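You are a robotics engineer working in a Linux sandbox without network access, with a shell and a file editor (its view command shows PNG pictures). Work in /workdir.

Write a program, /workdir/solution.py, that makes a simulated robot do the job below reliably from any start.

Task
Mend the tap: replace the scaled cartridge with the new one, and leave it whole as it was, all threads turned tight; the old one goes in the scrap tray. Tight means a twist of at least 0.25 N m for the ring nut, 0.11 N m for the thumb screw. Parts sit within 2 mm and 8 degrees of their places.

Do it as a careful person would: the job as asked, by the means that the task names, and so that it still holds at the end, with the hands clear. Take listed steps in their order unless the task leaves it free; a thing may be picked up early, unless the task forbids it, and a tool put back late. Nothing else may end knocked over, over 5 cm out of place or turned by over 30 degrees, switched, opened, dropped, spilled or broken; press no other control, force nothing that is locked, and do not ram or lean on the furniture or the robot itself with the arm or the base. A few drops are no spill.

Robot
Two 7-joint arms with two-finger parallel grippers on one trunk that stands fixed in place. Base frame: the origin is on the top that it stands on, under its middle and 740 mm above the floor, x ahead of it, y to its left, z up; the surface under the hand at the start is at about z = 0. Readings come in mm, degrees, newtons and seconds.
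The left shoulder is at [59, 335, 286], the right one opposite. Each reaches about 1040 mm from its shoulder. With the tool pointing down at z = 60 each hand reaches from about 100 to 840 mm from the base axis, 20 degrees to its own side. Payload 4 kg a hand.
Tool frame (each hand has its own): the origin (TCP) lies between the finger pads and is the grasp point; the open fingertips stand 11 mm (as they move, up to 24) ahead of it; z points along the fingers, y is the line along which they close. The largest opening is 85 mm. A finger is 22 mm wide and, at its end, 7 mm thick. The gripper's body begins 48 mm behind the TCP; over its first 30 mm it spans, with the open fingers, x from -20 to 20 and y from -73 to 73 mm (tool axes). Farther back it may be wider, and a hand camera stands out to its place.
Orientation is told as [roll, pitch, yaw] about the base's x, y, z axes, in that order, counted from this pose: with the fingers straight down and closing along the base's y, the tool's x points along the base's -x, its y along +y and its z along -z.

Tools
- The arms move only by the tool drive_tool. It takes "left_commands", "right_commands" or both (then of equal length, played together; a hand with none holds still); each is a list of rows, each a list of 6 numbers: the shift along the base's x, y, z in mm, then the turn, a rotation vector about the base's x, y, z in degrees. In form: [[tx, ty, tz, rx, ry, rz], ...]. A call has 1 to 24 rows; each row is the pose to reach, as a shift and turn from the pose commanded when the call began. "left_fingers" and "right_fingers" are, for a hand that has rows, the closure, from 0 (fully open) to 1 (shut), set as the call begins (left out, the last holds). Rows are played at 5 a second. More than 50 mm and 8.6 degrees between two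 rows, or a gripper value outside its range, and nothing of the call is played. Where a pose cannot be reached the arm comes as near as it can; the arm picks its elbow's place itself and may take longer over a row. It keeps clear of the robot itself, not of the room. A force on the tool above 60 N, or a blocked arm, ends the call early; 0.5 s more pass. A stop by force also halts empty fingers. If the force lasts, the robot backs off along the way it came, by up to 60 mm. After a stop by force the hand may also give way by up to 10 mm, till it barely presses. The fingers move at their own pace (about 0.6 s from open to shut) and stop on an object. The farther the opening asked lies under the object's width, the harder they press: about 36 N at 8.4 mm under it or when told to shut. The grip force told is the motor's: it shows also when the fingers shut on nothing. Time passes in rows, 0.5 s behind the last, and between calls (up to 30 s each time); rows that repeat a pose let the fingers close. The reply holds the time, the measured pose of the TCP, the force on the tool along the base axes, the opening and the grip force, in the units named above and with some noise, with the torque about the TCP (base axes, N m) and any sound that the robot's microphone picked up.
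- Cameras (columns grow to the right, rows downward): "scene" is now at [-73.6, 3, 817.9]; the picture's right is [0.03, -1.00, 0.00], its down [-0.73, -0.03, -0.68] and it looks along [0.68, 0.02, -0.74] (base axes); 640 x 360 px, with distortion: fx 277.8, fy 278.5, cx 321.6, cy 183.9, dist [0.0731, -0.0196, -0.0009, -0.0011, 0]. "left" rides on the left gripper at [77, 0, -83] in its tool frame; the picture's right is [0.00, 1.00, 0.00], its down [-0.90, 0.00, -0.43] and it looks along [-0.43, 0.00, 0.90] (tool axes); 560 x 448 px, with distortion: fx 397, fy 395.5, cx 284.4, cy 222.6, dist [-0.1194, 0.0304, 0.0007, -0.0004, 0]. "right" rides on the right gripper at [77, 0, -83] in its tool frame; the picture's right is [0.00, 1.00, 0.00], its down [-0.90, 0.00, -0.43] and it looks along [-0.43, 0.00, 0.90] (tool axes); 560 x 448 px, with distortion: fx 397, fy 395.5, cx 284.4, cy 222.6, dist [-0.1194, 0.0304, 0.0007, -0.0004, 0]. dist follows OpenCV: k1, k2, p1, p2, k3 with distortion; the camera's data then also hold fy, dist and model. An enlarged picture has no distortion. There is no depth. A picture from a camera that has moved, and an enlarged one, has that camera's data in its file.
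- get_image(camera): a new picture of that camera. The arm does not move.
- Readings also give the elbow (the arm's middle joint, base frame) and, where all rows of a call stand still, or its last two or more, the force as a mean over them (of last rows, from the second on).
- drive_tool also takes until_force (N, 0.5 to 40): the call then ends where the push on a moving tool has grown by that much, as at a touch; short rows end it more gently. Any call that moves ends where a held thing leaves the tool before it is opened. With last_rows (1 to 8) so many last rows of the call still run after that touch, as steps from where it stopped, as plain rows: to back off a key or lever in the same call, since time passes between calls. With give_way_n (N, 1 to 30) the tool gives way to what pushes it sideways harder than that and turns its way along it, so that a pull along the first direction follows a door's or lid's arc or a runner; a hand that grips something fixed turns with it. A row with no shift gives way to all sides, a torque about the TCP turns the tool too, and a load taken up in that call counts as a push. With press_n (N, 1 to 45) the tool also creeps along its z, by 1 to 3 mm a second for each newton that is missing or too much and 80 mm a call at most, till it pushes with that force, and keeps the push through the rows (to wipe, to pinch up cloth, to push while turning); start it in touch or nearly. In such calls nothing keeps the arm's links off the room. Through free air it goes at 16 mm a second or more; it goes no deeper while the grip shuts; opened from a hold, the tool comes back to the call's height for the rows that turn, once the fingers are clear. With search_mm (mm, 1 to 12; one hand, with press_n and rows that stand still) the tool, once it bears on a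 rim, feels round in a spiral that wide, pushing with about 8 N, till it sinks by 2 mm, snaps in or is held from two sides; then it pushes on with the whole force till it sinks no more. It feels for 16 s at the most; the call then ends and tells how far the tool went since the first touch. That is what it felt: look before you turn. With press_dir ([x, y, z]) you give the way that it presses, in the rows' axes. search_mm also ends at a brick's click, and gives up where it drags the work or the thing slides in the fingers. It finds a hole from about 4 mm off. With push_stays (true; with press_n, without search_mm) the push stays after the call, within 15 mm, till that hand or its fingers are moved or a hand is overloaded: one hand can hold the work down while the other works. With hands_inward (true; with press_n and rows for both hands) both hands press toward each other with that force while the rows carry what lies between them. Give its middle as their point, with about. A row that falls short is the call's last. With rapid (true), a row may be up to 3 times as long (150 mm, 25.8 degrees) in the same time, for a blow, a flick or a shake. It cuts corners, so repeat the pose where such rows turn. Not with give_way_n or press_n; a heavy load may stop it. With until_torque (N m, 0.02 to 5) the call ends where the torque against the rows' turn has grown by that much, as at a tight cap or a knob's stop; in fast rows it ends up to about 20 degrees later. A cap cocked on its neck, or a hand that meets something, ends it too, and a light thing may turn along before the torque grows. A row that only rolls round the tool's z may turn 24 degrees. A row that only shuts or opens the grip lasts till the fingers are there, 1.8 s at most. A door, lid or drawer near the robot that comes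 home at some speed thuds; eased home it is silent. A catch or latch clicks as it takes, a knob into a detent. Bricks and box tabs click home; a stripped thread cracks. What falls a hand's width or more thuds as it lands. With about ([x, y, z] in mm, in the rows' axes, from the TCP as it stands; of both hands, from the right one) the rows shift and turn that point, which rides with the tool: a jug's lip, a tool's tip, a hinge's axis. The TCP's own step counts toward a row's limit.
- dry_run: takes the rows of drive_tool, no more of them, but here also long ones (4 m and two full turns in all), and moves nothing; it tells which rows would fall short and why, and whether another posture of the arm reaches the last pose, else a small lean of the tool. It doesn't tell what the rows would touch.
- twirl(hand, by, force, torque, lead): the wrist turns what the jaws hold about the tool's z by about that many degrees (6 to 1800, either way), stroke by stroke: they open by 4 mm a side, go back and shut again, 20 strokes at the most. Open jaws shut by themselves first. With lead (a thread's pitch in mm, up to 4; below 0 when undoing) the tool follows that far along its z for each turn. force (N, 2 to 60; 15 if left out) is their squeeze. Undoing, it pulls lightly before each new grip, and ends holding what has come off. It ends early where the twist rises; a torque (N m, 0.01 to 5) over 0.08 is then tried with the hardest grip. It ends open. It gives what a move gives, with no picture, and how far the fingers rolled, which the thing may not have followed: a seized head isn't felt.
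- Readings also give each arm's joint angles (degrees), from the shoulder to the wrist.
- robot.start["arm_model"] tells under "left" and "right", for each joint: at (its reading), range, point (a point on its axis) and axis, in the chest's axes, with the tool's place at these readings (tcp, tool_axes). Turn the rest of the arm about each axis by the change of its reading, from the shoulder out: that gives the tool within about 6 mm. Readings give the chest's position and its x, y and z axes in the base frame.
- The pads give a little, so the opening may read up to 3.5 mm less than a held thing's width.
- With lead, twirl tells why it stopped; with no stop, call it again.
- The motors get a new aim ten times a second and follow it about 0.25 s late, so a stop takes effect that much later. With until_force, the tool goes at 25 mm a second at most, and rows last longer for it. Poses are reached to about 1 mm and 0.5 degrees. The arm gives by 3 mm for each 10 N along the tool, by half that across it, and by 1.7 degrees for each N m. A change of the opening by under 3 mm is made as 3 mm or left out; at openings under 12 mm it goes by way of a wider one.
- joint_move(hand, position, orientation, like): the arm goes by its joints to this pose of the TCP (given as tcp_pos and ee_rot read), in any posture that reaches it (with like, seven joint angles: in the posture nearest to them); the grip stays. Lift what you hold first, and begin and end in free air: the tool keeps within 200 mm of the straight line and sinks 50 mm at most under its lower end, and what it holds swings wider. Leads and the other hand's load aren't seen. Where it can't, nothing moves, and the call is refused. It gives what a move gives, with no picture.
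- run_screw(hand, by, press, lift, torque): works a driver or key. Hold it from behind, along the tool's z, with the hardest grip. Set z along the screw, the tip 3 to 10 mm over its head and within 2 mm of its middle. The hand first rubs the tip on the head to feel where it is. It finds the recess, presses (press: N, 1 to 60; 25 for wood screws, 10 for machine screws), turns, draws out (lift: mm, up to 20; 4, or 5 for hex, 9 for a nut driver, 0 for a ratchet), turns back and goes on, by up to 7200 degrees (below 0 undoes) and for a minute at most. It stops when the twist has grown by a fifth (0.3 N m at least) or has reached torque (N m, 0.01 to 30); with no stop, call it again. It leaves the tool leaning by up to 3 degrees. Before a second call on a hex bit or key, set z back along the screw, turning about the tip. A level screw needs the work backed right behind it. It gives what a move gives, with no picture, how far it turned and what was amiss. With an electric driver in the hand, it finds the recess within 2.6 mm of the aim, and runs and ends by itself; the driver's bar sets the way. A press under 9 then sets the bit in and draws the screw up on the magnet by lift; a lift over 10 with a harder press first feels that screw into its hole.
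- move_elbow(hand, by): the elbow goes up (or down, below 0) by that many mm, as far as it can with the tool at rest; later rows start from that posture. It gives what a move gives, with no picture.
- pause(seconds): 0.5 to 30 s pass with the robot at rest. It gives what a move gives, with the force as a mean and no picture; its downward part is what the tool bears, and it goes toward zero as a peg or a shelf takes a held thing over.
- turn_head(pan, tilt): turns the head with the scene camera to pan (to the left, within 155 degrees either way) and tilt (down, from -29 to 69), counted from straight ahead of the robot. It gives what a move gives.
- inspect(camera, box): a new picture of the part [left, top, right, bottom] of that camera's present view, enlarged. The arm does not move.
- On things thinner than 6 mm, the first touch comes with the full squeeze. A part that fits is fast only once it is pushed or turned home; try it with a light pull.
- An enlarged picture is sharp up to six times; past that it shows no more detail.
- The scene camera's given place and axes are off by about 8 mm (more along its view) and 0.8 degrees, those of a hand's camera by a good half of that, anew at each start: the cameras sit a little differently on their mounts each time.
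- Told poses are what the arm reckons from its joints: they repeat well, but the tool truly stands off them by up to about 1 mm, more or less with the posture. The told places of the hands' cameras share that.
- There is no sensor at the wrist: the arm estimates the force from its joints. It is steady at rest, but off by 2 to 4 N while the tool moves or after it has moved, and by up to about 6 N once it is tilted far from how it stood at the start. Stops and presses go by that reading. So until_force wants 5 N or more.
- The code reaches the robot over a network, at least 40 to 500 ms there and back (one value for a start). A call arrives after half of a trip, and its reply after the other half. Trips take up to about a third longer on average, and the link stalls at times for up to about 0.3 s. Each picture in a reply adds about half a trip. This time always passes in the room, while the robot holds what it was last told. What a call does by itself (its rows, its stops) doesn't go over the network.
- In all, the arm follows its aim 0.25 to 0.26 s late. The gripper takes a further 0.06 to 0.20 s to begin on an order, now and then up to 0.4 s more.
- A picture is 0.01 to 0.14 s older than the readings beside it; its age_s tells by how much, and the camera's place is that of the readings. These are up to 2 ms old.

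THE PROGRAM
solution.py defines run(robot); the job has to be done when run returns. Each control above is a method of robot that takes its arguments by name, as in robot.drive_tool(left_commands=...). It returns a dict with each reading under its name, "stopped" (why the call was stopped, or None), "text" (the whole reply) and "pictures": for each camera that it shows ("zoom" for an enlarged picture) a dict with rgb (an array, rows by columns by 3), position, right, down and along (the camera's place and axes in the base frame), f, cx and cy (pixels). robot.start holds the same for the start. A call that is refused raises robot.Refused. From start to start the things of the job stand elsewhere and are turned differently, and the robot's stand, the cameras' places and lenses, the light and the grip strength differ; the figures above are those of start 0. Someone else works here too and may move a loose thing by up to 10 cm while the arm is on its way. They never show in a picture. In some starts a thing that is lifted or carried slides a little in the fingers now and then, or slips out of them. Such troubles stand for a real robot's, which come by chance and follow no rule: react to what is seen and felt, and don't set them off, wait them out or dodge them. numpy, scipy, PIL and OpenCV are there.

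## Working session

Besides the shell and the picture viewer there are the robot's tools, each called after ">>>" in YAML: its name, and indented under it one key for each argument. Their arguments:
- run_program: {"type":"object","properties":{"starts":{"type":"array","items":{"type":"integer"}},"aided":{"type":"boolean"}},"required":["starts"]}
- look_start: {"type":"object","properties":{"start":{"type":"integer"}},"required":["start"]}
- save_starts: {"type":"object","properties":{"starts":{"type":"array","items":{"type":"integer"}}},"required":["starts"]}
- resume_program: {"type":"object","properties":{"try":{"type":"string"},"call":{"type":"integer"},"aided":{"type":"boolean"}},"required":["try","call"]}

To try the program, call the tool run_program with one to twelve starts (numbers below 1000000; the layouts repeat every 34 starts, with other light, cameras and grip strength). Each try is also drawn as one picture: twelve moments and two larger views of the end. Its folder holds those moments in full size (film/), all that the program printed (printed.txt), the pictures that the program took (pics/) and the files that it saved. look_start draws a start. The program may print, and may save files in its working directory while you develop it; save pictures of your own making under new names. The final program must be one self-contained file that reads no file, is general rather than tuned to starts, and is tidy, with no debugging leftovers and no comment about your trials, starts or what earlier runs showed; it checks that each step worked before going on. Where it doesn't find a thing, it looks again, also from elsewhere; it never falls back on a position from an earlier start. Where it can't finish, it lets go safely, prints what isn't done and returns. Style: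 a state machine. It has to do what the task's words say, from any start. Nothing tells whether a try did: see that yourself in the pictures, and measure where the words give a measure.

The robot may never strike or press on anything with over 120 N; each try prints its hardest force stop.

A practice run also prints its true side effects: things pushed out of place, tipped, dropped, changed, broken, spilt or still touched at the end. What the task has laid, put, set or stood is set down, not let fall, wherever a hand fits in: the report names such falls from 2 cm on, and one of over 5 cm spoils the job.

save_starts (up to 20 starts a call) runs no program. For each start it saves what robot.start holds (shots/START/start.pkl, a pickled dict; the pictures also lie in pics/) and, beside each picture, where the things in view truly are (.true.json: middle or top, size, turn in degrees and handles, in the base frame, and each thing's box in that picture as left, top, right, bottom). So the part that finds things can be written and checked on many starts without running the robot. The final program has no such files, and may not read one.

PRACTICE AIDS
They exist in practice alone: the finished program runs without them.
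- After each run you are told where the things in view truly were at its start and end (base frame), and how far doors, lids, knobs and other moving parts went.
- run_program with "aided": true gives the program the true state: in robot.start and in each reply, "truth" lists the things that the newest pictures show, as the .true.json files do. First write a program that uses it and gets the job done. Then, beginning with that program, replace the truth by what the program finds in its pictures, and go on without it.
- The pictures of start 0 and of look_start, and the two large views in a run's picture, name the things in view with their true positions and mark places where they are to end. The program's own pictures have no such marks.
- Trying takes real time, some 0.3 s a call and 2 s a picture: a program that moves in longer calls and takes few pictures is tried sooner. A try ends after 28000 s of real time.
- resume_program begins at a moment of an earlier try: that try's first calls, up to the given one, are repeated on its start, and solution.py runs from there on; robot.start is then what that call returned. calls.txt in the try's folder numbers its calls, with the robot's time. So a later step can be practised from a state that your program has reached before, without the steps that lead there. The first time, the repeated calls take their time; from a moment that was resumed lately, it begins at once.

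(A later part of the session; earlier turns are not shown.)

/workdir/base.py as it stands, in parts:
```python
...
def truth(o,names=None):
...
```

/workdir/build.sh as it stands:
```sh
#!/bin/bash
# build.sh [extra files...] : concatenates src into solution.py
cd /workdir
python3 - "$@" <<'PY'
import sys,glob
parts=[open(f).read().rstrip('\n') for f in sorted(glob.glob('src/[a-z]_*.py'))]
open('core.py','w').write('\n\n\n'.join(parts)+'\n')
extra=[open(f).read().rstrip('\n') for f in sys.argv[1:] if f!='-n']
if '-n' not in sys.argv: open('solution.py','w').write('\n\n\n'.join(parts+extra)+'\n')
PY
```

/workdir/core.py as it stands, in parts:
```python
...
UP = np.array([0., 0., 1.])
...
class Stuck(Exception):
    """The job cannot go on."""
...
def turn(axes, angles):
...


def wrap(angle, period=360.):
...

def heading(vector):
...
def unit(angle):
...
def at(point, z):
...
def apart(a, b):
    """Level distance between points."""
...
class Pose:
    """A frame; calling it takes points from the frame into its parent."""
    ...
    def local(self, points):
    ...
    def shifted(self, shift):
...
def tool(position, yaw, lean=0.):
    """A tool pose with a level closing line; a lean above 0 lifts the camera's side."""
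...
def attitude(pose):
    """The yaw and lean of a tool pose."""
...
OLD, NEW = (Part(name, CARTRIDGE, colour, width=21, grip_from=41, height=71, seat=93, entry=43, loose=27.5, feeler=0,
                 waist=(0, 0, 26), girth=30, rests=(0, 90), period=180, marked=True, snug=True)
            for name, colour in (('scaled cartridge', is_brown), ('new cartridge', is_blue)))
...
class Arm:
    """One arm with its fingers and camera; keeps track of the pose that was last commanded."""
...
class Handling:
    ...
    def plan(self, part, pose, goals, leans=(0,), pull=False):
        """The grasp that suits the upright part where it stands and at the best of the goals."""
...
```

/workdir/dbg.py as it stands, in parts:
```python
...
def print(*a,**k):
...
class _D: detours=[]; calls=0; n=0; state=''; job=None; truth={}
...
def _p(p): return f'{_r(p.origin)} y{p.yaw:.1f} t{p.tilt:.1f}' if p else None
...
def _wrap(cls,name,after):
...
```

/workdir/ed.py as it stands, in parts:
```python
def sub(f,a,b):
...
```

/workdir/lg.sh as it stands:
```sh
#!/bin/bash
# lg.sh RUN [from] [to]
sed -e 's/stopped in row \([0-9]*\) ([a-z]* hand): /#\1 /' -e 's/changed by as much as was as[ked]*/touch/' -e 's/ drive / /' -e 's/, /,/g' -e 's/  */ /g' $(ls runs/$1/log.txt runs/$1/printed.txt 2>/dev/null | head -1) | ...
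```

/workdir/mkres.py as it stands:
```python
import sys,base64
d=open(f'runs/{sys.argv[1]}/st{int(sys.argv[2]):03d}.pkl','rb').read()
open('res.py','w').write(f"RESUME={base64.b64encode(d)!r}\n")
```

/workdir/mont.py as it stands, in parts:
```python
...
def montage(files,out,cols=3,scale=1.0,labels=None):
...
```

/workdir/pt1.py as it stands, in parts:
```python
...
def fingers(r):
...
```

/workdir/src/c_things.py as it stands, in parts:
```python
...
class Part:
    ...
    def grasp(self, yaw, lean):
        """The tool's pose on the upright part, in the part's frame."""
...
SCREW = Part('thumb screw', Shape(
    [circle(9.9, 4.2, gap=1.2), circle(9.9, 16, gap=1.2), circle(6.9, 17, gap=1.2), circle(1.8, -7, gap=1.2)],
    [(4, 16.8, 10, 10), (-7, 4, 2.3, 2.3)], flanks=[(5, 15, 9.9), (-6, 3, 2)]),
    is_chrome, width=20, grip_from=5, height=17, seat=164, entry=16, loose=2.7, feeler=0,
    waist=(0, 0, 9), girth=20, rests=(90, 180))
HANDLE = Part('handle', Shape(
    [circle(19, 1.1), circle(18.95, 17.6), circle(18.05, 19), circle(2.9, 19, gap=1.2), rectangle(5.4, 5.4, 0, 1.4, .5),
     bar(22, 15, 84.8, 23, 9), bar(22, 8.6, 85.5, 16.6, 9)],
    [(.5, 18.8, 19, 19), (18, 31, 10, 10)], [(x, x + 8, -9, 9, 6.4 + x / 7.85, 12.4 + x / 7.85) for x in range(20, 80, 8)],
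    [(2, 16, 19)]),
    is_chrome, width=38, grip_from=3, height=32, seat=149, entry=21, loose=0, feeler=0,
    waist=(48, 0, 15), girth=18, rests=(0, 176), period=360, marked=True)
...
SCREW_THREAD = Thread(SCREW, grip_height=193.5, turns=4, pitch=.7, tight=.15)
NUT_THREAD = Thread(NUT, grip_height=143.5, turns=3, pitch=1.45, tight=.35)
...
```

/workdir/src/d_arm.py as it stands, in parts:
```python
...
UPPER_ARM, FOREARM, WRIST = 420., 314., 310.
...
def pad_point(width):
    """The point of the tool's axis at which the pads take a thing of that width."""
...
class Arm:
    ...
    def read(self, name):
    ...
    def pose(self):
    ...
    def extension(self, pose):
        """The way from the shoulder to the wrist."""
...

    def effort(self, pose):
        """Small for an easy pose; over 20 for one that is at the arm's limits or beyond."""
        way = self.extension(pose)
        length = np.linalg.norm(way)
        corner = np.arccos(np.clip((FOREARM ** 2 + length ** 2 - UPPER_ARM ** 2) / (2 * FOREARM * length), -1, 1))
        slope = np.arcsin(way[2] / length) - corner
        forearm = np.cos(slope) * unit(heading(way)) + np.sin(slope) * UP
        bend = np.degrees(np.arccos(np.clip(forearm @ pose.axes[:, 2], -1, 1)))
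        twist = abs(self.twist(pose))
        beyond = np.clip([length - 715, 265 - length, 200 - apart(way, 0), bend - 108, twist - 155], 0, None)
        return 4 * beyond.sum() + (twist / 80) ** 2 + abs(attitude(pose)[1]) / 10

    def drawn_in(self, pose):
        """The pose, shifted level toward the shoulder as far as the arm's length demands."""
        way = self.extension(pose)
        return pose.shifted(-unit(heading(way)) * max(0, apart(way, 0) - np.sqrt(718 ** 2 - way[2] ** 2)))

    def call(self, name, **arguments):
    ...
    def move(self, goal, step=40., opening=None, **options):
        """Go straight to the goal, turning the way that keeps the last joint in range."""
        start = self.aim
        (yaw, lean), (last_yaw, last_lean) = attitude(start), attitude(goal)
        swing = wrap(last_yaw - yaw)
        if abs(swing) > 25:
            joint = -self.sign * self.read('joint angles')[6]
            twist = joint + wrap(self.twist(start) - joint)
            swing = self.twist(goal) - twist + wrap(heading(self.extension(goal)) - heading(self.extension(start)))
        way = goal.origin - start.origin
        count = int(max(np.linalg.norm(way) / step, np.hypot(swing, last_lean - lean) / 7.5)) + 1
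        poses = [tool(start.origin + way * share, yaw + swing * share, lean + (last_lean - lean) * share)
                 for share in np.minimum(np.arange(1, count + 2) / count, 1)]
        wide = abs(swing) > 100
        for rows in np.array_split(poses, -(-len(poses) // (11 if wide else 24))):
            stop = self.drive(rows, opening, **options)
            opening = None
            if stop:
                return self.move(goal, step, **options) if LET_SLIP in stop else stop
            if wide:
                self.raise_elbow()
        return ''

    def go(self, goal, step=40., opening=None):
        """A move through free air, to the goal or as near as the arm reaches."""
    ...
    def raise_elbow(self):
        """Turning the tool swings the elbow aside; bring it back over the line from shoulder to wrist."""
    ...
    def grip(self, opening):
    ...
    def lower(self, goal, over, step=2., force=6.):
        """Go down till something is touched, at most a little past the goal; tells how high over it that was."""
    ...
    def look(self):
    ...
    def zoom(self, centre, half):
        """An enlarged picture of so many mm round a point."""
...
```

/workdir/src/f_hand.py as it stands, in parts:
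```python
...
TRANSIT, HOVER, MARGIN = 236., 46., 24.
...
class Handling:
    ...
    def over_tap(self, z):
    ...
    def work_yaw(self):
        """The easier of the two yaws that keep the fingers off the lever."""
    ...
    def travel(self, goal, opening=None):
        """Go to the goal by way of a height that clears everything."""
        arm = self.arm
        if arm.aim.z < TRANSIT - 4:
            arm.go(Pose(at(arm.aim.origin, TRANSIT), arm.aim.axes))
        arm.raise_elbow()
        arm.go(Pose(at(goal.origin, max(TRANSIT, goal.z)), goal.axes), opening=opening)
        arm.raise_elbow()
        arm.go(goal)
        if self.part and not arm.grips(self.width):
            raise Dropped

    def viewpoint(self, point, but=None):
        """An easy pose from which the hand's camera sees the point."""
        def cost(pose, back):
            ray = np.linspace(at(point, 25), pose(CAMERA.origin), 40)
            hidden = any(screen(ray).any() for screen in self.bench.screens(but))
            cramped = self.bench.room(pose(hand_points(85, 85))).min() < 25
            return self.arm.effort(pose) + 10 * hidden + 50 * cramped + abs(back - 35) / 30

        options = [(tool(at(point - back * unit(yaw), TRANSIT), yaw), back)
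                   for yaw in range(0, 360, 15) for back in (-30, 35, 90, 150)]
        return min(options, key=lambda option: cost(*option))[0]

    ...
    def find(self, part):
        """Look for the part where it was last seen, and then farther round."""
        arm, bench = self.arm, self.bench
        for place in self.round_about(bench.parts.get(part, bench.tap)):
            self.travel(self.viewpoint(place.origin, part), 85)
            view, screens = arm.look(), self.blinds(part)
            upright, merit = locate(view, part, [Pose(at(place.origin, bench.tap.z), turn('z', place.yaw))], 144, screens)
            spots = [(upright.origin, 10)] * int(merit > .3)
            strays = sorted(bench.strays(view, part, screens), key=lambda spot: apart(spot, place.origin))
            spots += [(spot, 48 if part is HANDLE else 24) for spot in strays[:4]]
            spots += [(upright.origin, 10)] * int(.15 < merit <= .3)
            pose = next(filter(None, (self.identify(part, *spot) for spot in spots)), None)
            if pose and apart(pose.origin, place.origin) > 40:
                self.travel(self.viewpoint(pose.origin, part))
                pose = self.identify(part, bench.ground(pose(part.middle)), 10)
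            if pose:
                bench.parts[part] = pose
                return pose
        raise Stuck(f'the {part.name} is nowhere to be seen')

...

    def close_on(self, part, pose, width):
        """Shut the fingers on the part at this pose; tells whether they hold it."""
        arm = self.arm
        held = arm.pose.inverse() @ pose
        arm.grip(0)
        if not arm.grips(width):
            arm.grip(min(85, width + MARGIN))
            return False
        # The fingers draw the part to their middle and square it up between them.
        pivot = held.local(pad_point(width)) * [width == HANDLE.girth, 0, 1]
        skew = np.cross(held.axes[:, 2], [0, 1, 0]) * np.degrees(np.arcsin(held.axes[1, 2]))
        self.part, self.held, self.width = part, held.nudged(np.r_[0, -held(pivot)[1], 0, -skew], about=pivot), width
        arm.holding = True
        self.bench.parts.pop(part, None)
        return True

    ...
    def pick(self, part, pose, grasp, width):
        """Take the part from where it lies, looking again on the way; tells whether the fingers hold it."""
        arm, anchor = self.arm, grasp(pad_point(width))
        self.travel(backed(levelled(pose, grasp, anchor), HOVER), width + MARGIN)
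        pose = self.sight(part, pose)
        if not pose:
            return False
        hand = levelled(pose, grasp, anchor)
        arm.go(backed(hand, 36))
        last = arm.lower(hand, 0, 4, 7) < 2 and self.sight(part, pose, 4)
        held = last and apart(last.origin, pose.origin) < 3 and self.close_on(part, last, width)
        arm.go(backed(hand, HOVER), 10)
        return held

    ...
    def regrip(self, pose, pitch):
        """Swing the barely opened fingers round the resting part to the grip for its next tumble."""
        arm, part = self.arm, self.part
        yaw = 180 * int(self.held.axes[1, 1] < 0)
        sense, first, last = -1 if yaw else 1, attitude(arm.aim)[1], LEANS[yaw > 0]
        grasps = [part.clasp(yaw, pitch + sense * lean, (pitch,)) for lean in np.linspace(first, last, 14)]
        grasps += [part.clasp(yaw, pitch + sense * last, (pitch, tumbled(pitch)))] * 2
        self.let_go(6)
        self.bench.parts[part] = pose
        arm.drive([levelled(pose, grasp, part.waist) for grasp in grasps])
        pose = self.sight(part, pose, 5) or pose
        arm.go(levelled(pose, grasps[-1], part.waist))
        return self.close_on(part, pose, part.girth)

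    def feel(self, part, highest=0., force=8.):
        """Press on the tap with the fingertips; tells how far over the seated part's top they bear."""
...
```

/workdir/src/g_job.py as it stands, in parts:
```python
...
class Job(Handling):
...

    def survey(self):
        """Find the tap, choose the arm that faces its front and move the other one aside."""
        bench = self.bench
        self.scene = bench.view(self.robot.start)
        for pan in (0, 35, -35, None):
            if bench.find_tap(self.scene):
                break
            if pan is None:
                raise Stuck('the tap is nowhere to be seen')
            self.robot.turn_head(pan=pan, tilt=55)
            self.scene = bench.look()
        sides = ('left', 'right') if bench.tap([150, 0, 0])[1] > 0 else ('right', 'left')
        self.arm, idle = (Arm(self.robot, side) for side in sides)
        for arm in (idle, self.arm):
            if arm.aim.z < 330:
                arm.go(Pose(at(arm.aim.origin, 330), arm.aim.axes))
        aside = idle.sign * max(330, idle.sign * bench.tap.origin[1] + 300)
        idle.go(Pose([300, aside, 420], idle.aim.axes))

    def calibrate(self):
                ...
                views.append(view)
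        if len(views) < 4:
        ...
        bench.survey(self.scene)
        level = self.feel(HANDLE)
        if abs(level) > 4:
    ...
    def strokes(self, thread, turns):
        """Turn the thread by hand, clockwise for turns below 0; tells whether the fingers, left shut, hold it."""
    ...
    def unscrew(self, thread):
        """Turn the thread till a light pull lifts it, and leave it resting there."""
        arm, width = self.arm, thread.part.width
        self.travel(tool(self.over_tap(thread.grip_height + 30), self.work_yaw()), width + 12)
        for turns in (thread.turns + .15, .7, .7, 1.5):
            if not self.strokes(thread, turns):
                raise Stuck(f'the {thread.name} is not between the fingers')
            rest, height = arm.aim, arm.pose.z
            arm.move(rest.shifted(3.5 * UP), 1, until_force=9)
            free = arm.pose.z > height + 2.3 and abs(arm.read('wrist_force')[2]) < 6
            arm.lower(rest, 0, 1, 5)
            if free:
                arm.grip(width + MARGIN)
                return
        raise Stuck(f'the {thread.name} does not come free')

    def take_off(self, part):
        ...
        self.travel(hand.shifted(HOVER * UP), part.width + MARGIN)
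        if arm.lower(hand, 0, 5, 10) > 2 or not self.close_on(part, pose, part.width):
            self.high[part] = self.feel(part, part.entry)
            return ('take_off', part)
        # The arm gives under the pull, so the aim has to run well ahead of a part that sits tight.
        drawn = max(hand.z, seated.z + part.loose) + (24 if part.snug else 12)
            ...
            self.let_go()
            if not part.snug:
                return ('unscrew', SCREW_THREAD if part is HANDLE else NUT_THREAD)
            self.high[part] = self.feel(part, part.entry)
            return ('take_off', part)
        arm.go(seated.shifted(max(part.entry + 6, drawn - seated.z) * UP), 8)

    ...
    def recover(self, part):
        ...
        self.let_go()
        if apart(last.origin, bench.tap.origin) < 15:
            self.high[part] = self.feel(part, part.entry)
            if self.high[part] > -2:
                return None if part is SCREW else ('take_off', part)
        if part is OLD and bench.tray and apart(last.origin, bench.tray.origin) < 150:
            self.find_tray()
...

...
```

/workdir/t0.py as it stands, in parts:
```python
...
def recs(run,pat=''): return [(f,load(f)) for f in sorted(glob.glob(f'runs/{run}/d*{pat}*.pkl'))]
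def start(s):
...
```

```bash
cd /workdir && cp -r src src_031 && python3 - <<'E'
from ed import sub
# unscrew without a test pull
sub('g_job.py','''        """Turn the thread till a light pull lifts it, and leave it resting there."""
        arm, width = self.arm, thread.part.width
        self.travel(tool(self.over_tap(thread.grip_height + 30), self.work_yaw()), width + 12)
        for turns in (thread.turns + .15, .7, .7, 1.5):
            if not self.strokes(thread, turns):
                raise Stuck(f'the {thread.name} is not between the fingers')
            rest, height = arm.aim, arm.pose.z
            arm.move(rest.shifted(3.5 * UP), 1, until_force=9)
            free = arm.pose.z > height + 2.3 and abs(arm.read('wrist_force')[2]) < 6
            arm.lower(rest, 0, 1, 5)
            if free:
                arm.grip(width + MARGIN)
                return
        raise Stuck(f'the {thread.name} does not come free')
''','''        """Turn the thread out and leave it resting there; the light pull that follows tells whether it is free."""
        width = thread.part.width
        self.travel(tool(self.over_tap(thread.grip_height + 30), self.work_yaw()), width + 12)
        self.strokes(thread, thread.turns + .15)
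        self.arm.grip(width + MARGIN)
''')
sub('g_job.py','''        if arm.lower(hand, 0, 5, 10) > 2 or not self.close_on(part, pose, part.width):
            self.high[part] = self.feel(part, part.entry)
            return ('take_off', part)
''','''        if arm.lower(hand, 0, 5, 10) > 2 or not self.close_on(part, pose, grasp, part.width):
            return self.seek(part)
''')
sub('g_job.py','''            if not part.snug:
                return ('unscrew', SCREW_THREAD if part is HANDLE else NUT_THREAD)
            self.high[part] = self.feel(part, part.entry)
            return ('take_off', part)
''','''            return self.seek(part) if part.snug else ('unscrew', SCREW_THREAD if part is HANDLE else NUT_THREAD)
''')
sub('g_job.py','''    def survey(self):
        """Find the tap, choose''','''    def seek(self, part):
        """Feel whether the part is on the tap; tells the state that gets it back into the fingers."""
        self.high[part] = self.feel(part, part.entry)
        return ('take_off' if self.high[part] > -2 else 'fetch', part)

    def survey(self):
        """Find the tap, choose''')
sub('g_job.py','''        if apart(last.origin, bench.tap.origin) < 15:
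            self.high[part] = self.feel(part, part.entry)
            if self.high[part] > -2:
                return None if part is SCREW else ('take_off', part)
''','''        if apart(last.origin, bench.tap.origin) < 15 and self.seek(part) == ('take_off', part):
            return None if part is SCREW else ('take_off', part)
''')
sub('g_job.py','level = self.feel(HANDLE)','level = self.feel(SCREW)')
sub('g_job.py','''            if arm:
                arm.go(''','''            if arm and not self.part:
                arm.grip(min(85, arm.opening + 12))
                arm.go(''')
sub('c_things.py','''is_chrome, width=38, grip_from=3, height=32, seat=149, entry=21, loose=0, feeler=0,''','''is_chrome, width=38, grip_from=3, height=19, seat=149, entry=21, loose=0, feeler=27,''')
sub('f_hand.py','''    def close_on(self, part, pose, width):''','''    def close_on(self, part, pose, grasp, width):''')
sub('f_hand.py','''held.local(pad_point(width)) * [width == HANDLE.girth, 0, 1]''','''grasp(pad_point(width))''')
sub('f_hand.py','self.close_on(part, last, width)','self.close_on(part, last, grasp, width)')
sub('f_hand.py','self.close_on(part, pose, part.girth)','self.close_on(part, pose, grasps[-1], part.girth)')
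sub('d_arm.py','''    def drawn_in(self, pose):''','''    def eased(self, pose):
        """The pose with as much of its lean as the arm can keep there."""
        yaw, lean = attitude(pose)
        return min((tool(pose.origin, yaw, lean * share) for share in np.linspace(1, 0, 7)),
                   key=lambda pose: max(12, self.effort(pose)))

    def drawn_in(self, pose):''')
sub('f_hand.py','''            arm.go(Pose(at(arm.aim.origin, TRANSIT), arm.aim.axes))
        arm.raise_elbow()
        arm.go(Pose(at(goal.origin, max(TRANSIT, goal.z)), goal.axes), opening=opening)
        arm.raise_elbow()
        arm.go(goal)
''','''            arm.go(arm.eased(Pose(at(arm.aim.origin, TRANSIT), arm.aim.axes)))
        arm.raise_elbow()
        arm.go(arm.eased(Pose(at(goal.origin, max(TRANSIT, goal.z)), goal.axes)), opening=opening)
        arm.raise_elbow()
        if goal.z < TRANSIT:
            arm.go(goal)
''')
sub('f_hand.py','''    def viewpoint(self, point, but=None):
        """An easy pose from which the hand's camera sees the point."""
        def cost(pose, back):
''','''    def viewpoint(self, point, but=None, along=None):
        """An easy pose from which the hand's camera sees the point: from above, or aslant along a heading."""
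        def cost(pose, back):
''')
sub('f_hand.py','''            return self.arm.effort(pose) + 10 * hidden + 50 * cramped + abs(back - 35) / 30
''','''            askew = abs(back - 35) / 30 if along is None else abs(wrap(attitude(pose)[0] - along, 180)) / 10 - back / 40
            return self.arm.effort(pose) + 10 * hidden + 50 * cramped + askew
''')
sub('f_hand.py','''            if pose and apart(pose.origin, place.origin) > 40:
                self.travel(self.viewpoint(pose.origin, part))
''','''            # Only the slope of its lever tells which way up the handle is.
            if pose and (part is HANDLE or apart(pose.origin, place.origin) > 40):
                self.travel(self.viewpoint(pose.origin, part, pose.yaw if part is HANDLE else None))
''')
E
grep -n "height\|middle" src/*.py | grep -v "^src/b_\|grip_height" | grep -n "part\.\|HANDLE\.\|self\.height\|self\.middle" | cut -c1-170
```

```text
6:src/c_things.py:49:        return UP * self.height / 2
9:src/c_things.py:69:        return Pose(at(-axes @ self.middle, -(self.shape.edges[:, :3] @ axes[2]).min() if pitch else 0), axes)
15:src/c_things.py:143:    tiled = [pose for pose in tiled if view.inside(view.project(pose(part.middle)))] or poses
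16:src/c_things.py:152:    tipped = [pose.nudged(np.r_[0, 0, 0, slope * unit(way)], about=part.middle) for slope in slopes for way in range(0, 360, 15)]
17:src/c_things.py:159:    turned = [pose.nudged(np.r_[np.zeros(5), yaw], about=part.middle) for yaw in yaws]
18:src/c_things.py:167:                         about=part.middle)
19:src/c_things.py:186:            tipped = [stance(view, part, other.nudged(np.r_[np.zeros(5), yaw], about=part.middle), (8, 16, 24), screens)
29:src/e_bench.py:66:        middle, share = densest(part.colour(view.colours(grid)) & ~is_red(view.colours(grid)), grid, 24)
32:src/f_hand.py:110:        view, screens = self.arm.zoom(guess(part.middle), part.span), self.blinds(part)
33:src/f_hand.py:135:                pose = self.identify(part, bench.ground(pose(part.middle)), 10)
35:src/f_hand.py:187:        view = arm.zoom((arm.pose @ self.held)(part.middle), part.span)
38:src/f_hand.py:239:        arm, bench, middle = self.arm, self.bench, place(self.part.middle)
41:src/f_hand.py:266:        hand = tool(self.over_tap(part.seat + part.height + fingertip(part.feeler)), self.work_yaw())
50:src/g_job.py:207:        if not bench.in_tray(arm.zoom(place(part.middle), 60), part):
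52:src/g_job.py:252:        if not -3 < height < part.loose + 3:
54:src/g_job.py:305:        view = self.arm.zoom(seat(HANDLE.middle), 90)
```

```bash
cd /workdir && cat > inj.py <<'E'
# ---- practice only: let parts fall on purpose, to exercise the recovery
import os as _os
_rng=np.random.default_rng(int.from_bytes(_os.urandom(4),'little'))
class _I: left=3; when=None; z=0; p=.35; only=None
def _picked(s,o,part,*a):
    _I.when=None
    if o and _I.left and a[-1]==part.width and (not _I.only or part.name in _I.only) and _rng.random()<_I.p: _I.when=int(_rng.integers(1,5)); _I.z=s.arm.pose.z
_wrap(Handling,'close_on',_picked)
_drv=Arm.drive
def _drive(s,poses,opening=None,**k):
    if s.holding and _I.when and not k and len(poses)>2 and opening is None:
        _I.when-=1
        if not _I.when:
            _I.left-=1; _drv(s,list(poses[:int(_rng.integers(len(poses)//3+1,len(poses)))]))
            print('    INJECT',_D.job.part.name,_p(s.pose@_D.job.held))
            s.holding=False; _drv(s,[s.aim]*4,85); s.holding=True
            raise Dropped
    return _drv(s,poses,opening,**k)
Arm.drive=_drive
E
./build.sh dbg.py inj.py; python3 -m pyflakes core.py 2>/dev/null | head
```

```text
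(no output)
```

>>> run_program:
  starts: [34,36,39,49]
  aided: true

```text
start 34: the program ran to its end; ended at 858 s after 378 calls; force stops 0; side effects: none; picture: runs/033_start34/film.png
truly, at the start (base frame, mm): new cartridge middle [532.0, -74.0, 36.0], turned 127.0 degrees; mixer handle middle [600.0, -3.0, 162.0], turned 0.0 degrees; dome cover middle [600.0, 30.0, 131.0], turned 0.0 degrees; thumb screw middle [600.0, 30.0, 169.0], turned 0.0 degrees; scrap top [890.0, 0.0, 4.0], turned 0.0 degrees; tap leaflet middle [616.0, 346.0, 133.0], turned 3.0 degrees; cartridge holder middle [385.0, 0.0, 9.0], turned 0.0 degrees
truly, at the end (base frame, mm): new cartridge middle [600.0, 30.0, 128.0], turned 180.0 degrees; mixer handle middle [600.0, -4.0, 162.0], turned 0.0 degrees; dome cover middle [600.0, 30.0, 131.0], turned 10.0 degrees; thumb screw middle [600.0, 30.0, 169.0], turned 61.0 degrees; scaled cartridge middle [889.0, 1.0, 40.0], turned -19.0 degrees; scrap top [890.0, 0.0, 4.0], turned 0.0 degrees; cartridge holder middle [385.0, 0.0, 9.0], turned 0.0 degrees; tap leaflet middle [616.0, 346.0, 133.0], turned 3.0 degrees; scrap tray middle [890.0, 0.0, 15.0], turned 0.0 degrees
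The tap is mended.
detours: ['take off the dome cover>recover', 'recover the dome cover>take_off', 'park the ring nut>recover', 'recover the ring nut>fetch', 'fetch the ring nut>park']

start 36: the program ran to its end; ended at 866 s after 406 calls; force stops 0; side effects: none; picture: runs/033_start36/film.png
truly, at the start (base frame, mm): new cartridge middle [230.0, 345.0, 36.0], turned -113.0 degrees; mixer handle middle [347.0, 250.0, 162.0], turned -90.0 degrees; dome cover middle [380.0, 250.0, 131.0], turned -90.0 degrees; thumb screw middle [380.0, 250.0, 169.0], turned -90.0 degrees; scrap top [350.0, -40.0, 4.0], turned -90.0 degrees; tap leaflet middle [665.0, 145.0, 133.0], turned -97.0 degrees; scrap tray middle [350.0, -40.0, 15.0], turned -90.0 degrees; cartridge holder middle [350.0, 465.0, 9.0], turned -90.0 degrees
truly, at the end (base frame, mm): mixer handle middle [347.0, 250.0, 162.0], turned -92.0 degrees; dome cover middle [380.0, 250.0, 131.0], turned -44.0 degrees; thumb screw middle [380.0, 250.0, 169.0], turned -51.0 degrees; scaled cartridge middle [351.0, -39.0, 40.0], turned -130.0 degrees; scrap top [350.0, -40.0, 4.0], turned -90.0 degrees; cartridge holder middle [350.0, 465.0, 9.0], turned -90.0 degrees; tap leaflet middle [665.0, 145.0, 133.0], turned -97.0 degrees; scrap tray middle [350.0, -40.0, 15.0], turned -90.0 degrees
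The tap is mended.
detours: ['take off the dome cover>recover', 'recover the dome cover>take_off', 'put on the new cartridge>recover', 'recover the new cartridge>fetch', 'fetch the new cartridge>put_on', 'put on the new cartridge>recover', 'recover the new cartridge>take_off', 'take off the new cartridge>put_on', 'fetch the ring nut>fetch']

start 39: the program ran to its end; ended at 500 s after 207 calls; force stops 0; side effects: mt worn was dropped, not set down; picture: runs/033_start39/film.png
truly, at the start (base frame, mm): new cartridge middle [448.0, 109.0, 33.0], turned 81.0 degrees; mixer handle middle [500.0, -3.0, 162.0], turned 0.0 degrees; dome cover middle [500.0, 30.0, 131.0], turned 0.0 degrees; thumb screw middle [500.0, 30.0, 169.0], turned 0.0 degrees; scrap top [790.0, 0.0, 4.0], turned 0.0 degrees; cartridge holder middle [285.0, 0.0, 9.0], turned 0.0 degrees; tap leaflet middle [585.0, 332.0, 133.0], turned -2.0 degrees
truly, at the end (base frame, mm): new cartridge middle [448.0, 109.0, 33.0], turned 81.0 degrees; mixer handle middle [426.0, -168.0, 13.0], turned 1.0 degrees; ring nut middle [636.0, -89.0, 10.0], turned 163.0 degrees; dome cover middle [545.0, -165.0, 15.0], turned 70.0 degrees; thumb screw middle [425.0, -135.0, 20.0], turned 78.0 degrees; scaled cartridge middle [817.0, -17.0, 19.0], turned -110.0 degrees; scrap top [791.0, 0.0, 4.0], turned 1.0 degrees; scrap tray middle [791.0, 0.0, 15.0], turned 1.0 degrees; tap leaflet middle [585.0, 332.0, 133.0], turned -2.0 degrees
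Stopped: the arm did not get through (out of reach). Not done: scrap the scaled cartridge; fetch the new cartridge; put on the new cartridge; push home the new cartridge; fetch the ring nut; put on the ring nut; tighten the ring nut; fetch the dome cover; put on the dome cover; push home the dome cover; fetch the handle; put on the handle; tighten the thumb screw; check
detours: ['park the dome cover>recover', 'recover the dome cover>fetch', 'fetch the dome cover>park', 'park the dome cover>recover', 'recover the dome cover>fetch', 'fetch the dome cover>park', 'take off the ring nut>recover', 'recover the ring nut>take_off', 'scrap the scaled cartridge>recover']

start 49: the program ran to its end; ended at 585 s after 242 calls; force stops 0; side effects: mt worn was dropped, not set down; picture: runs/033_start49/film.png
truly, at the start (base frame, mm): new cartridge middle [432.0, -105.0, 36.0], turned 4.0 degrees; mixer handle middle [347.0, -250.0, 162.0], turned -90.0 degrees; dome cover middle [380.0, -250.0, 131.0], turned -90.0 degrees; thumb screw middle [380.0, -250.0, 169.0], turned -90.0 degrees; scrap top [350.0, -540.0, 4.0], turned -90.0 degrees; scrap tray middle [350.0, -540.0, 15.0], turned -90.0 degrees; cartridge holder middle [350.0, -35.0, 9.0], turned -90.0 degrees
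truly, at the end (base frame, mm): new cartridge middle [432.0, -105.0, 36.0], turned 4.0 degrees; mixer handle middle [227.0, -115.0, 13.0], turned -89.0 degrees; ring nut middle [471.0, -10.0, 10.0], turned 73.0 degrees; dome cover middle [229.0, -10.0, 15.0], turned -90.0 degrees; thumb screw middle [259.0, -115.0, 20.0], turned -10.0 degrees; scaled cartridge middle [471.0, -315.0, 5.0], turned -119.0 degrees; scrap top [350.0, -540.0, 4.0], turned -90.0 degrees; scrap tray middle [350.0, -540.0, 15.0], turned -90.0 degrees; tap leaflet middle [658.0, -278.0, 133.0], turned -103.0 degrees
Stopped: the scaled cartridge is nowhere to be seen. Not done: scrap the scaled cartridge; fetch the new cartridge; put on the new cartridge; push home the new cartridge; fetch the ring nut; put on the ring nut; tighten the ring nut; fetch the dome cover; put on the dome cover; push home the dome cover; fetch the handle; put on the handle; tighten the thumb screw; check
detours: ['scrap the scaled cartridge>recover', 'recover the scaled cartridge>fetch']
```

```bash
cd /workdir && ./lg.sh 033_start39 'scrap the' | head -20; echo; ./lg.sh 033_start49 'scrap the' | head -40; echo;  ./lg.sh 033_start36 'fetch the ring' 'put on the ring' | head -30; grep -h INJECT runs/033*/log.txt
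```

```text
== scrap the scaled cartridge c192 t468 j[39.0,26.0,0.0,95.0,-1.0,39.0,2.0]
 tray False [787.0,-1.1,-0.3] y0.0 t0.0 true [790.0,0.0,4.0]
== recover the scaled cartridge c195 t473 j[27.0,60.0,8.0,25.0,-6.0,76.0,-4.0]
 [475] p[771.2,-8.4,235.9] r[0.2,19.7,-160.2] F[-0.2,2.1,0.0] w45.2 heard: thud 
 [477] p[727.3,-6.4,234.5] r[0.2,13.5,-109.4] F[-0.8,2.4,0.0] w45.2 OUT OF REACH
 [479] p[725.0,-7.2,246.0] r[0.4,13.7,-109.5] F[-0.7,1.8,1.0] w45.2 OUT OF REACH
 [487] p[685.0,-31.7,339.3] r[0.4,11.7,-116.7] F[-1.3,1.6,0.9] w45.2 OUT OF REACH
 UNTANGLE [22.0,60.0,-5.0,2.0,-3.0,108.0,38.0]
 [488] p[683.1,-31.2,338.9] r[0.3,11.7,-114.3] F[-1.1,0.1,0.8] w45.2 OUT OF REACH
 [494] p[676.7,-29.8,327.1] r[0.4,10.7,-103.7] F[0.5,2.1,2.3] w45.2 OUT OF REACH
Stopped: the arm did not get through (out of reach). Not done: scrap the scaled cartridge; fetch the new cartridge; put on the new cartridge; push home the new cartridge; fetch the ring nut;
END {'new cartridge': '[448.0,109.0,33.0] y81.0 t0','mixer handle': '[425.4,-134.5,13.0] y1.0 t0','ring nut': '[636.0,-89.0,10.0] y163.0 t0','dome cover': '[545.0,-165.0,15.0] y70.0 t0','thu

== scrap the scaled cartridge c145 t324 j[5.0,11.0,-11.0,115.0,2.0,55.0,-7.0]
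 tray True [355.0,-540.1,-0.4] y90.0 t0.0 true [350.0,-540.0,4.0]
 INJECT scaled cartridge [367.2,-395.4,170.1] y-115.2 t0.2
 [329] p[367.5,-395.3,235.0] r[-0.2,-0.1,164.9] F[-0.5,0.6,-0.9] w85.0 heard: thud 
== recover the scaled cartridge c149 t329 j[-11.0,6.0,2.0,115.0,-0.0,60.0,-2.0]
 tray True [350.0,-541.1,-0.4] y90.0 t0.0 true [350.0,-540.0,4.0]
 in tray False [366.0,-390.0,5.0] y-120.0 t0
== fetch the scaled cartridge c153 t332 j[-26.0,16.0,12.0,101.0,-4.0,63.0,9.0]
 locate scaled cartridge [379.4,-393.0,-0.4] y0.0 t0.0 0.24
 strays [[63.0,-305.0,-0.0],[171.0,-68.0,-0.0],[249.0,-153.0,-0.0],[374.0,-386.0,-0.0]]
 identify [374.0,-386.0,-0.0] None [0.24,0.11,0.27,0.12] true [368.0,-389.0,6.0] y-120.0 t0
 identify [249.0,-153.0,-0.0] [209.2,-155.1,14.7] y39.4 t90.1 [0.09,0.55,0.21,0.54] true [371.0,-387.0,5.0] y-120.0 t0
 identify [237.0,-133.0,-0.0] None [0.09,0.18,0.09,0.31] true [375.0,-385.0,5.0] y-121.0 t0
 locate scaled cartridge [403.4,-387.0,-0.4] y0.0 t0.0 0.19
 strays [[317.0,-65.0,-0.0],[369.0,-317.0,36.0],[386.0,-379.0,-0.0],[409.0,-193.0,36.0],[428.0,-329.0,36.0]]
 identify [428.0,-329.0,36.0] None [0.12,0.27,0.14,0.27] true [381.0,-382.0,5.0] y-121.0 t0
 identify [386.0,-379.0,-0.0] None [0.27,0.16,0.3,0.2] true [384.0,-380.0,6.0] y-121.0 t0
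 identify [369.0,-317.0,36.0] None [0.14,0.22,0.17,0.35] true [387.0,-379.0,5.0] y-121.0 t0
 identify [409.0,-193.0,36.0] None [0.23,0.41,0.23,0.41] true [390.0,-377.0,5.0] y-121.0 t0
 identify [403.0,-387.0,-0.0] None [0.25,0.2,0.29,0.21] true [393.0,-376.0,6.0] y-121.0 t0
 locate scaled cartridge [412.4,-364.5,-0.4] y0.0 t0.0 0.23
 strays [[168.0,1.0,-0.0],[256.0,-70.0,-0.0],[316.0,-120.0,-0.0],[323.0,-23.0,-0.0],[384.0,-298.0,36.0],[407.0,-209.0,36.0],[404.0,-367.0,-0.0]]
 identify [384.0,-298.0,36.0] None [0.08,0.03,0.08,0.18] true [398.0,-373.0,5.0] y-121.0 t0
 identify [407.0,-209.0,36.0] None [0.11,0.1,0.15,0.27] true [400.0,-372.0,5.0] y-122.0 t0
 identify [404.0,-367.0,-0.0] None [0.28,0.15,0.29,0.14] true [403.0,-371.0,5.0] y-122.0 t0
 identify [316.0,-120.0,-0.0] None [0.15,0.41,0.18,0.41] true [405.0,-369.0,6.0] y-122.0 t0
 identify [412.0,-364.0,-0.0] None [0.29,0.14,0.29,0.12] true [408.0,-368.0,5.0] y-122.0 t0
 locate scaled cartridge [412.4,-354.5,-0.4] y0.0 t0.0 0.24
 strays [[5.0,-352.0,-0.0],[114.0,-148.0,-0.0],[160.0,-491.0,-0.0],[338.0,-300.0,36.0],[417.0,-359.0,-0.0]]
 identify [338.0,-300.0,36.0] None [0.08,0.24,0.1,0.35] true [414.0,-365.0,5.0] y-122.0 t0
 identify [417.0,-359.0,-0.0] [419.1,-301.2,12.5] y76.6 t73.8 [0.3,0.29,0.3,0.69] true [416.0,-364.0,5.0] y-122.0 t0
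 identify [419.0,-335.0,-0.0] None [0.13,0.28,0.14,0.3] true [420.0,-362.0,5.0] y-122.0 t0
 locate scaled cartridge [367.4,-261.0,-0.4] y0.0 t0.0 0.13
 strays [[4.0,-290.0,-0.0],[14.0,-530.0,-0.0],[66.0,-145.0,-0.0],[135.0,-173.0,-0.0]]
 identify [135.0,-173.0,-0.0] [82.8,-190.8,14.5] y67.3 t90.1 [0.08,0.43,0.23,0.5] true [425.0,-359.0,5.0] y-122.0 t0
 identify [109.0,-167.0,-0.0] None [0.01,0.01,0.01,0.01] true [430.0,-356.0,5.0] y-123.0 t0
 locate scaled cartridge [432.4,-375.6,-0.4] y0.0 t0.0 0.28
 strays [[-25.0,-573.0,-0.0],[69.0,-563.0,-0.0],[60.0,-300.0,-0.0],[174.0,-82.0,-0.0],[192.0,-236.0,-0.0],[241.0,-233.0,-0.0],[441.0,-353.0,-0.0]]
 identify [441.0,-353.0,-0.0] None [0.26,0.33,0.31,0.21] true [436.0,-353.0,5.0] y-123.0 t0
 identify [69.0,-563.0,-0.0] None [0.13,0.41,0.12,0.41] true [439.0,-352.0,6.0] y-123.0 t0

== fetch the ring nut c237 t485 j[19.0,11.0,6.0,116.0,-1.0,53.0,-2.0]
 locate ring nut [471.2,475.4,-0.1] y-179.9 t0.0 0.71
 strays [[476.0,480.0,-0.0]]
 identify [471.0,475.0,-0.0] [471.5,475.7,-0.1] y0.0 t0.0 [0.87,0.24,0.49] true [471.0,475.0,10.0] y76.0 t0
 sight None [0.01] true [500.0,550.0,10.0] y79.0 t0
== fetch the ring nut c244 t494 j[-9.0,36.0,15.0,107.0,-14.0,39.0,13.0]
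 locate ring nut [501.5,549.7,-0.1] y0.0 t0.0 0.64
 strays [[505.0,555.0,-0.0]]
 identify [502.0,550.0,-0.0] [500.7,550.6,-0.1] y0.0 t0.0 [0.78,0.24,0.44] true [500.0,550.0,10.0] y79.0 t0
 identify [501.0,551.0,-0.0] [500.3,550.9,-0.1] y0.0 t0.0 [0.86,0.29,0.5] true [500.0,550.0,10.0] y79.0 t0
 sight [500.5,550.6,-0.1] y0.0 t0.0 [0.88] true [500.0,550.0,10.0] y79.0 t0
 sight [500.3,550.6,-0.1] y0.0 t0.0 [0.88] true [500.0,550.0,10.0] y79.0 t0
 close True 44.0 42.5 [-150.1,0.0] ([-0.13,-0.0,26.2],[-29.9,-0.1,-180.0])
    INJECT dome cover [600.2, 30.1, 158.3] y-89.9 t0.1
    INJECT ring nut [405.0, -120.1, 73.7] y-89.9 t0.1
    INJECT dome cover [381.3, 249.8, 159.8] y-179.9 t0.2
    INJECT new cartridge [244.3, 344.3, 107.5] y66.4 t0.1
    INJECT new cartridge [381.2, 250.0, 135.7] y90.2 t0.6
    INJECT dome cover [544.3, -164.8, 210.6] y-89.7 t0.1
    INJECT dome cover [583.6, -176.6, 210.6] y0.4 t0.2
    INJECT ring nut [500.0, 29.7, 175.0] y-90.0 t0.1
    INJECT scaled cartridge [367.2, -395.4, 170.1] y-115.2 t0.2
```

```bash
cd /workdir && python3 - <<'E'
from ed import sub
sub('d_arm.py','''    def effort(self, pose):
        """Small for an easy pose; over 20 for one that is at the arm's limits or beyond."""
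        way = self.extension(pose)
        length = np.linalg.norm(way)
        corner = np.arccos(np.clip((FOREARM ** 2 + length ** 2 - UPPER_ARM ** 2) / (2 * FOREARM * length), -1, 1))
        slope = np.arcsin(way[2] / length) - corner
        forearm = np.cos(slope) * unit(heading(way)) + np.sin(slope) * UP
        bend = np.degrees(np.arccos(np.clip(forearm @ pose.axes[:, 2], -1, 1)))
        twist = abs(self.twist(pose))
        beyond = np.clip([length - 715, 265 - length, 200 - apart(way, 0), bend - 108, twist - 155], 0, None)
''','''    def stretch(self, pose):
        """The distance from the shoulder to the wrist, and the wrist's bend with the elbow up."""
        way = self.extension(pose)
        length = np.linalg.norm(way)
        corner = np.arccos(np.clip((FOREARM ** 2 + length ** 2 - UPPER_ARM ** 2) / (2 * FOREARM * length), -1, 1))
        slope = np.arcsin(way[2] / length) - corner
        forearm = np.cos(slope) * unit(heading(way)) + np.sin(slope) * UP
        return length, np.degrees(np.arccos(np.clip(forearm @ pose.axes[:, 2], -1, 1)))

    def effort(self, pose):
        """Small for an easy pose; over 20 for one that is at the arm's limits or beyond."""
        (length, bend), twist = self.stretch(pose), abs(self.twist(pose))
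        beyond = np.clip([length - 715, 265 - length, 200 - apart(self.extension(pose), 0), bend - 108, twist - 155], 0, None)
''')
sub('d_arm.py','''        """The pose, shifted level toward the shoulder as far as the arm's length demands."""
        way = self.extension(pose)
        return pose.shifted(-unit(heading(way)) * max(0, apart(way, 0) - np.sqrt(718 ** 2 - way[2] ** 2)))
''','''        """The pose, shifted level toward the shoulder as far as the arm's length and its wrist demand."""
        inward = -unit(heading(self.extension(pose)))
        while np.any(np.greater(self.stretch(pose), (718, 113))) and apart(self.extension(pose), 0) > 300:
            pose = pose.shifted(inward)
        return pose
''')
sub('d_arm.py','''        way = goal.origin - start.origin
        count = int(max(np.linalg.norm(way) / step, np.hypot(swing, last_lean - lean) / 7.5)) + 1
        poses = [tool(start.origin + way * share, yaw + swing * share, lean + (last_lean - lean) * share)
                 for share in np.minimum(np.arange(1, count + 2) / count, 1)]
        wide = abs(swing) > 100
''','''        way, wide = goal.origin - start.origin, abs(swing) > 100
        count = int(max(np.linalg.norm(way) / step, np.hypot(swing, last_lean - lean) / 7.5)) + 1
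        for count in range(count, 3 * count + 2):
            poses = [self.drawn_in(tool(start.origin + way * share, yaw + swing * share, lean + (last_lean - lean) * share))
                     for share in np.minimum(np.arange(1, count + 2) / count, 1)]
            if np.linalg.norm(np.diff([pose.origin for pose in (start, *poses)], axis=0), axis=1).max() < 48:
                break
''')
E
python3 mkres.py 033_start49 153 && cat > exp.py <<'E'
DUMP=True; WATCH=('scaled cartridge',)
def EXPERIMENT(j):
    global VERBOSE,WATCH
    arm=j.arm; WATCH=()
    j.travel(j.viewpoint(np.array([375,-385,0.])),85); arm.look()
    for k in range(2):
        t=_D.truth['scaled cartridge']; c=np.array(t['centre'],float); arm.zoom(at(c,15),60); print(t['centre'],t['yaw'],t['tilt'])
        j.travel(j.viewpoint(at(c,0),OLD,k*90.)); arm.look()
    t=_D.truth['scaled cartridge']; c=np.array(t['centre'],float); arm.zoom(at(c,15),60)
    pose=Pose(c-35.5*UP,turn('z',t['yaw'])); g=j.plan(OLD,pose,[pose],range(-30,51,5))
    j.travel((pose@g).shifted(46*UP),50); arm.zoom(at(c,15),45)
    t=_D.truth['scaled cartridge']; c=np.array(t['centre'],float); pose=Pose(c-35.5*UP,turn('z',t['yaw']))
    VERBOSE=True; WATCH=('scaled cartridge',)
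    arm.lower(pose@g,0,5,8); arm.grip(0)
    for k in range(4): arm.move(arm.aim.shifted(15*UP),3,until_force=35); arm.look()
E
./build.sh dbg.py res.py exp.py
```

```text
(no output)
```

>>> resume_program:
  try: "033_start49"
  call: 153
  aided: true

```text
start 49: the program ran to its end; ended at 363 s after 26 calls; force stops 1, the hardest at 60 N; side effects: mt worn was dropped, not set down; picture: runs/034_start49/film.png
truly, at the start (base frame, mm): new cartridge middle [432.0, -105.0, 36.0], turned 4.0 degrees; mixer handle middle [347.0, -250.0, 162.0], turned -90.0 degrees; dome cover middle [380.0, -250.0, 131.0], turned -90.0 degrees; thumb screw middle [380.0, -250.0, 169.0], turned -90.0 degrees; scrap top [350.0, -540.0, 4.0], turned -90.0 degrees; scrap tray middle [350.0, -540.0, 15.0], turned -90.0 degrees; cartridge holder middle [350.0, -35.0, 9.0], turned -90.0 degrees
truly, at the end (base frame, mm): new cartridge middle [432.0, -105.0, 36.0], turned 4.0 degrees; mixer handle middle [227.0, -115.0, 13.0], turned -89.0 degrees; ring nut middle [471.0, -10.0, 10.0], turned 73.0 degrees; dome cover middle [229.0, -10.0, 15.0], turned -90.0 degrees; thumb screw middle [259.0, -115.0, 20.0], turned -10.0 degrees; scaled cartridge middle [368.0, -394.0, 7.0], turned -123.0 degrees; scrap top [350.0, -540.0, 4.0], turned -90.0 degrees; scrap tray middle [350.0, -540.0, 15.0], turned -90.0 degrees; tap leaflet middle [658.0, -278.0, 133.0], turned -103.0 degrees; cartridge holder middle [350.0, -35.0, 9.0], turned -90.0 degrees
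detours: []
```

```bash
cd /workdir && ./lg.sh 034_start49 | head -40; python3 - <<'E'
from t5 import *
montage([r['pic']['rgb'] for f,r in recs('034_start49') if r['kind']=='inspect'],'o.png',4,.5)
E
```

```text
[367.0,-389.0,5.0] -120.0 0
[369.0,-388.0,6.0] -120.0 0
 [349] p[375.1,-384.7,35.9] r[0.2,0.0,169.4] F[-0.6,-0.9,1.1] w50.3 
 scaled cartridge:[377.0,-384.0,6.0] y-121.0 t0
 [351] p[379.0,-386.7,37.7] r[1.0,1.3,168.9] F[-1.2,-17.5,-11.2] w20.7 
 scaled cartridge:[387.0,-388.0,7.0] y-119.0 t4
 [354] p[368.9,-383.5,42.2] r[0.3,-1.4,169.2] F[-5.3,1.1,-3.0] w0.0 #5 the held thing left the tool; 
 scaled cartridge:[390.0,-389.0,7.0] y-119.0 t5
 [355] p[369.4,-384.2,47.9] r[-0.7,-1.4,169.1] F[0.3,-0.5,-0.2] w0.0 #5 passed its limit at 60 N (the 
 scaled cartridge:[391.0,-388.0,7.0] y-119.0 t4
 scaled cartridge:[391.0,-388.0,7.0] y-119.0 t3
 [357] p[369.3,-384.1,63.1] r[0.0,-1.2,169.1] F[-0.2,-0.3,-1.6] w0.0 
 scaled cartridge:[385.0,-388.0,8.0] y-120.0 t4
 scaled cartridge:[385.0,-388.0,8.0] y-120.0 t4
 [359] p[369.7,-384.3,78.7] r[0.3,-1.3,169.1] F[-0.8,0.2,-1.5] w0.0 
 scaled cartridge:[383.0,-391.0,7.0] y-121.0 t5
 scaled cartridge:[381.0,-391.0,7.0] y-121.0 t2
 [361] p[368.9,-384.2,93.4] r[0.3,-1.3,169.1] F[-0.7,-0.9,-1.0] w0.0 
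 scaled cartridge:[375.0,-393.0,8.0] y-122.0 t2
 scaled cartridge:[376.0,-394.0,7.0] y-122.0 t4
 [363] pause p[368.8,-384.2,93.2] r[0.3,-1.4,169.1] F[-0.7,-0.9,-1.0] w0.0 
 scaled cartridge:[370.0,-395.0,7.0] y-123.0 t4
 scaled cartridge:[368.0,-394.0,7.0] y-123.0 t2
 scaled cartridge:[369.0,-394.0,7.0] y-123.0 t4
END {'new cartridge': '[432.0,-105.0,36.0] y4.0 t0','mixer handle': '[260.5,-114.4,13.0] y-89.0 t0','dome cover': '[229.0,-10.0,15.0] y-90.0 t0','thumb screw': '[259.0,-115.0,20.0] y-10.0 t0
```

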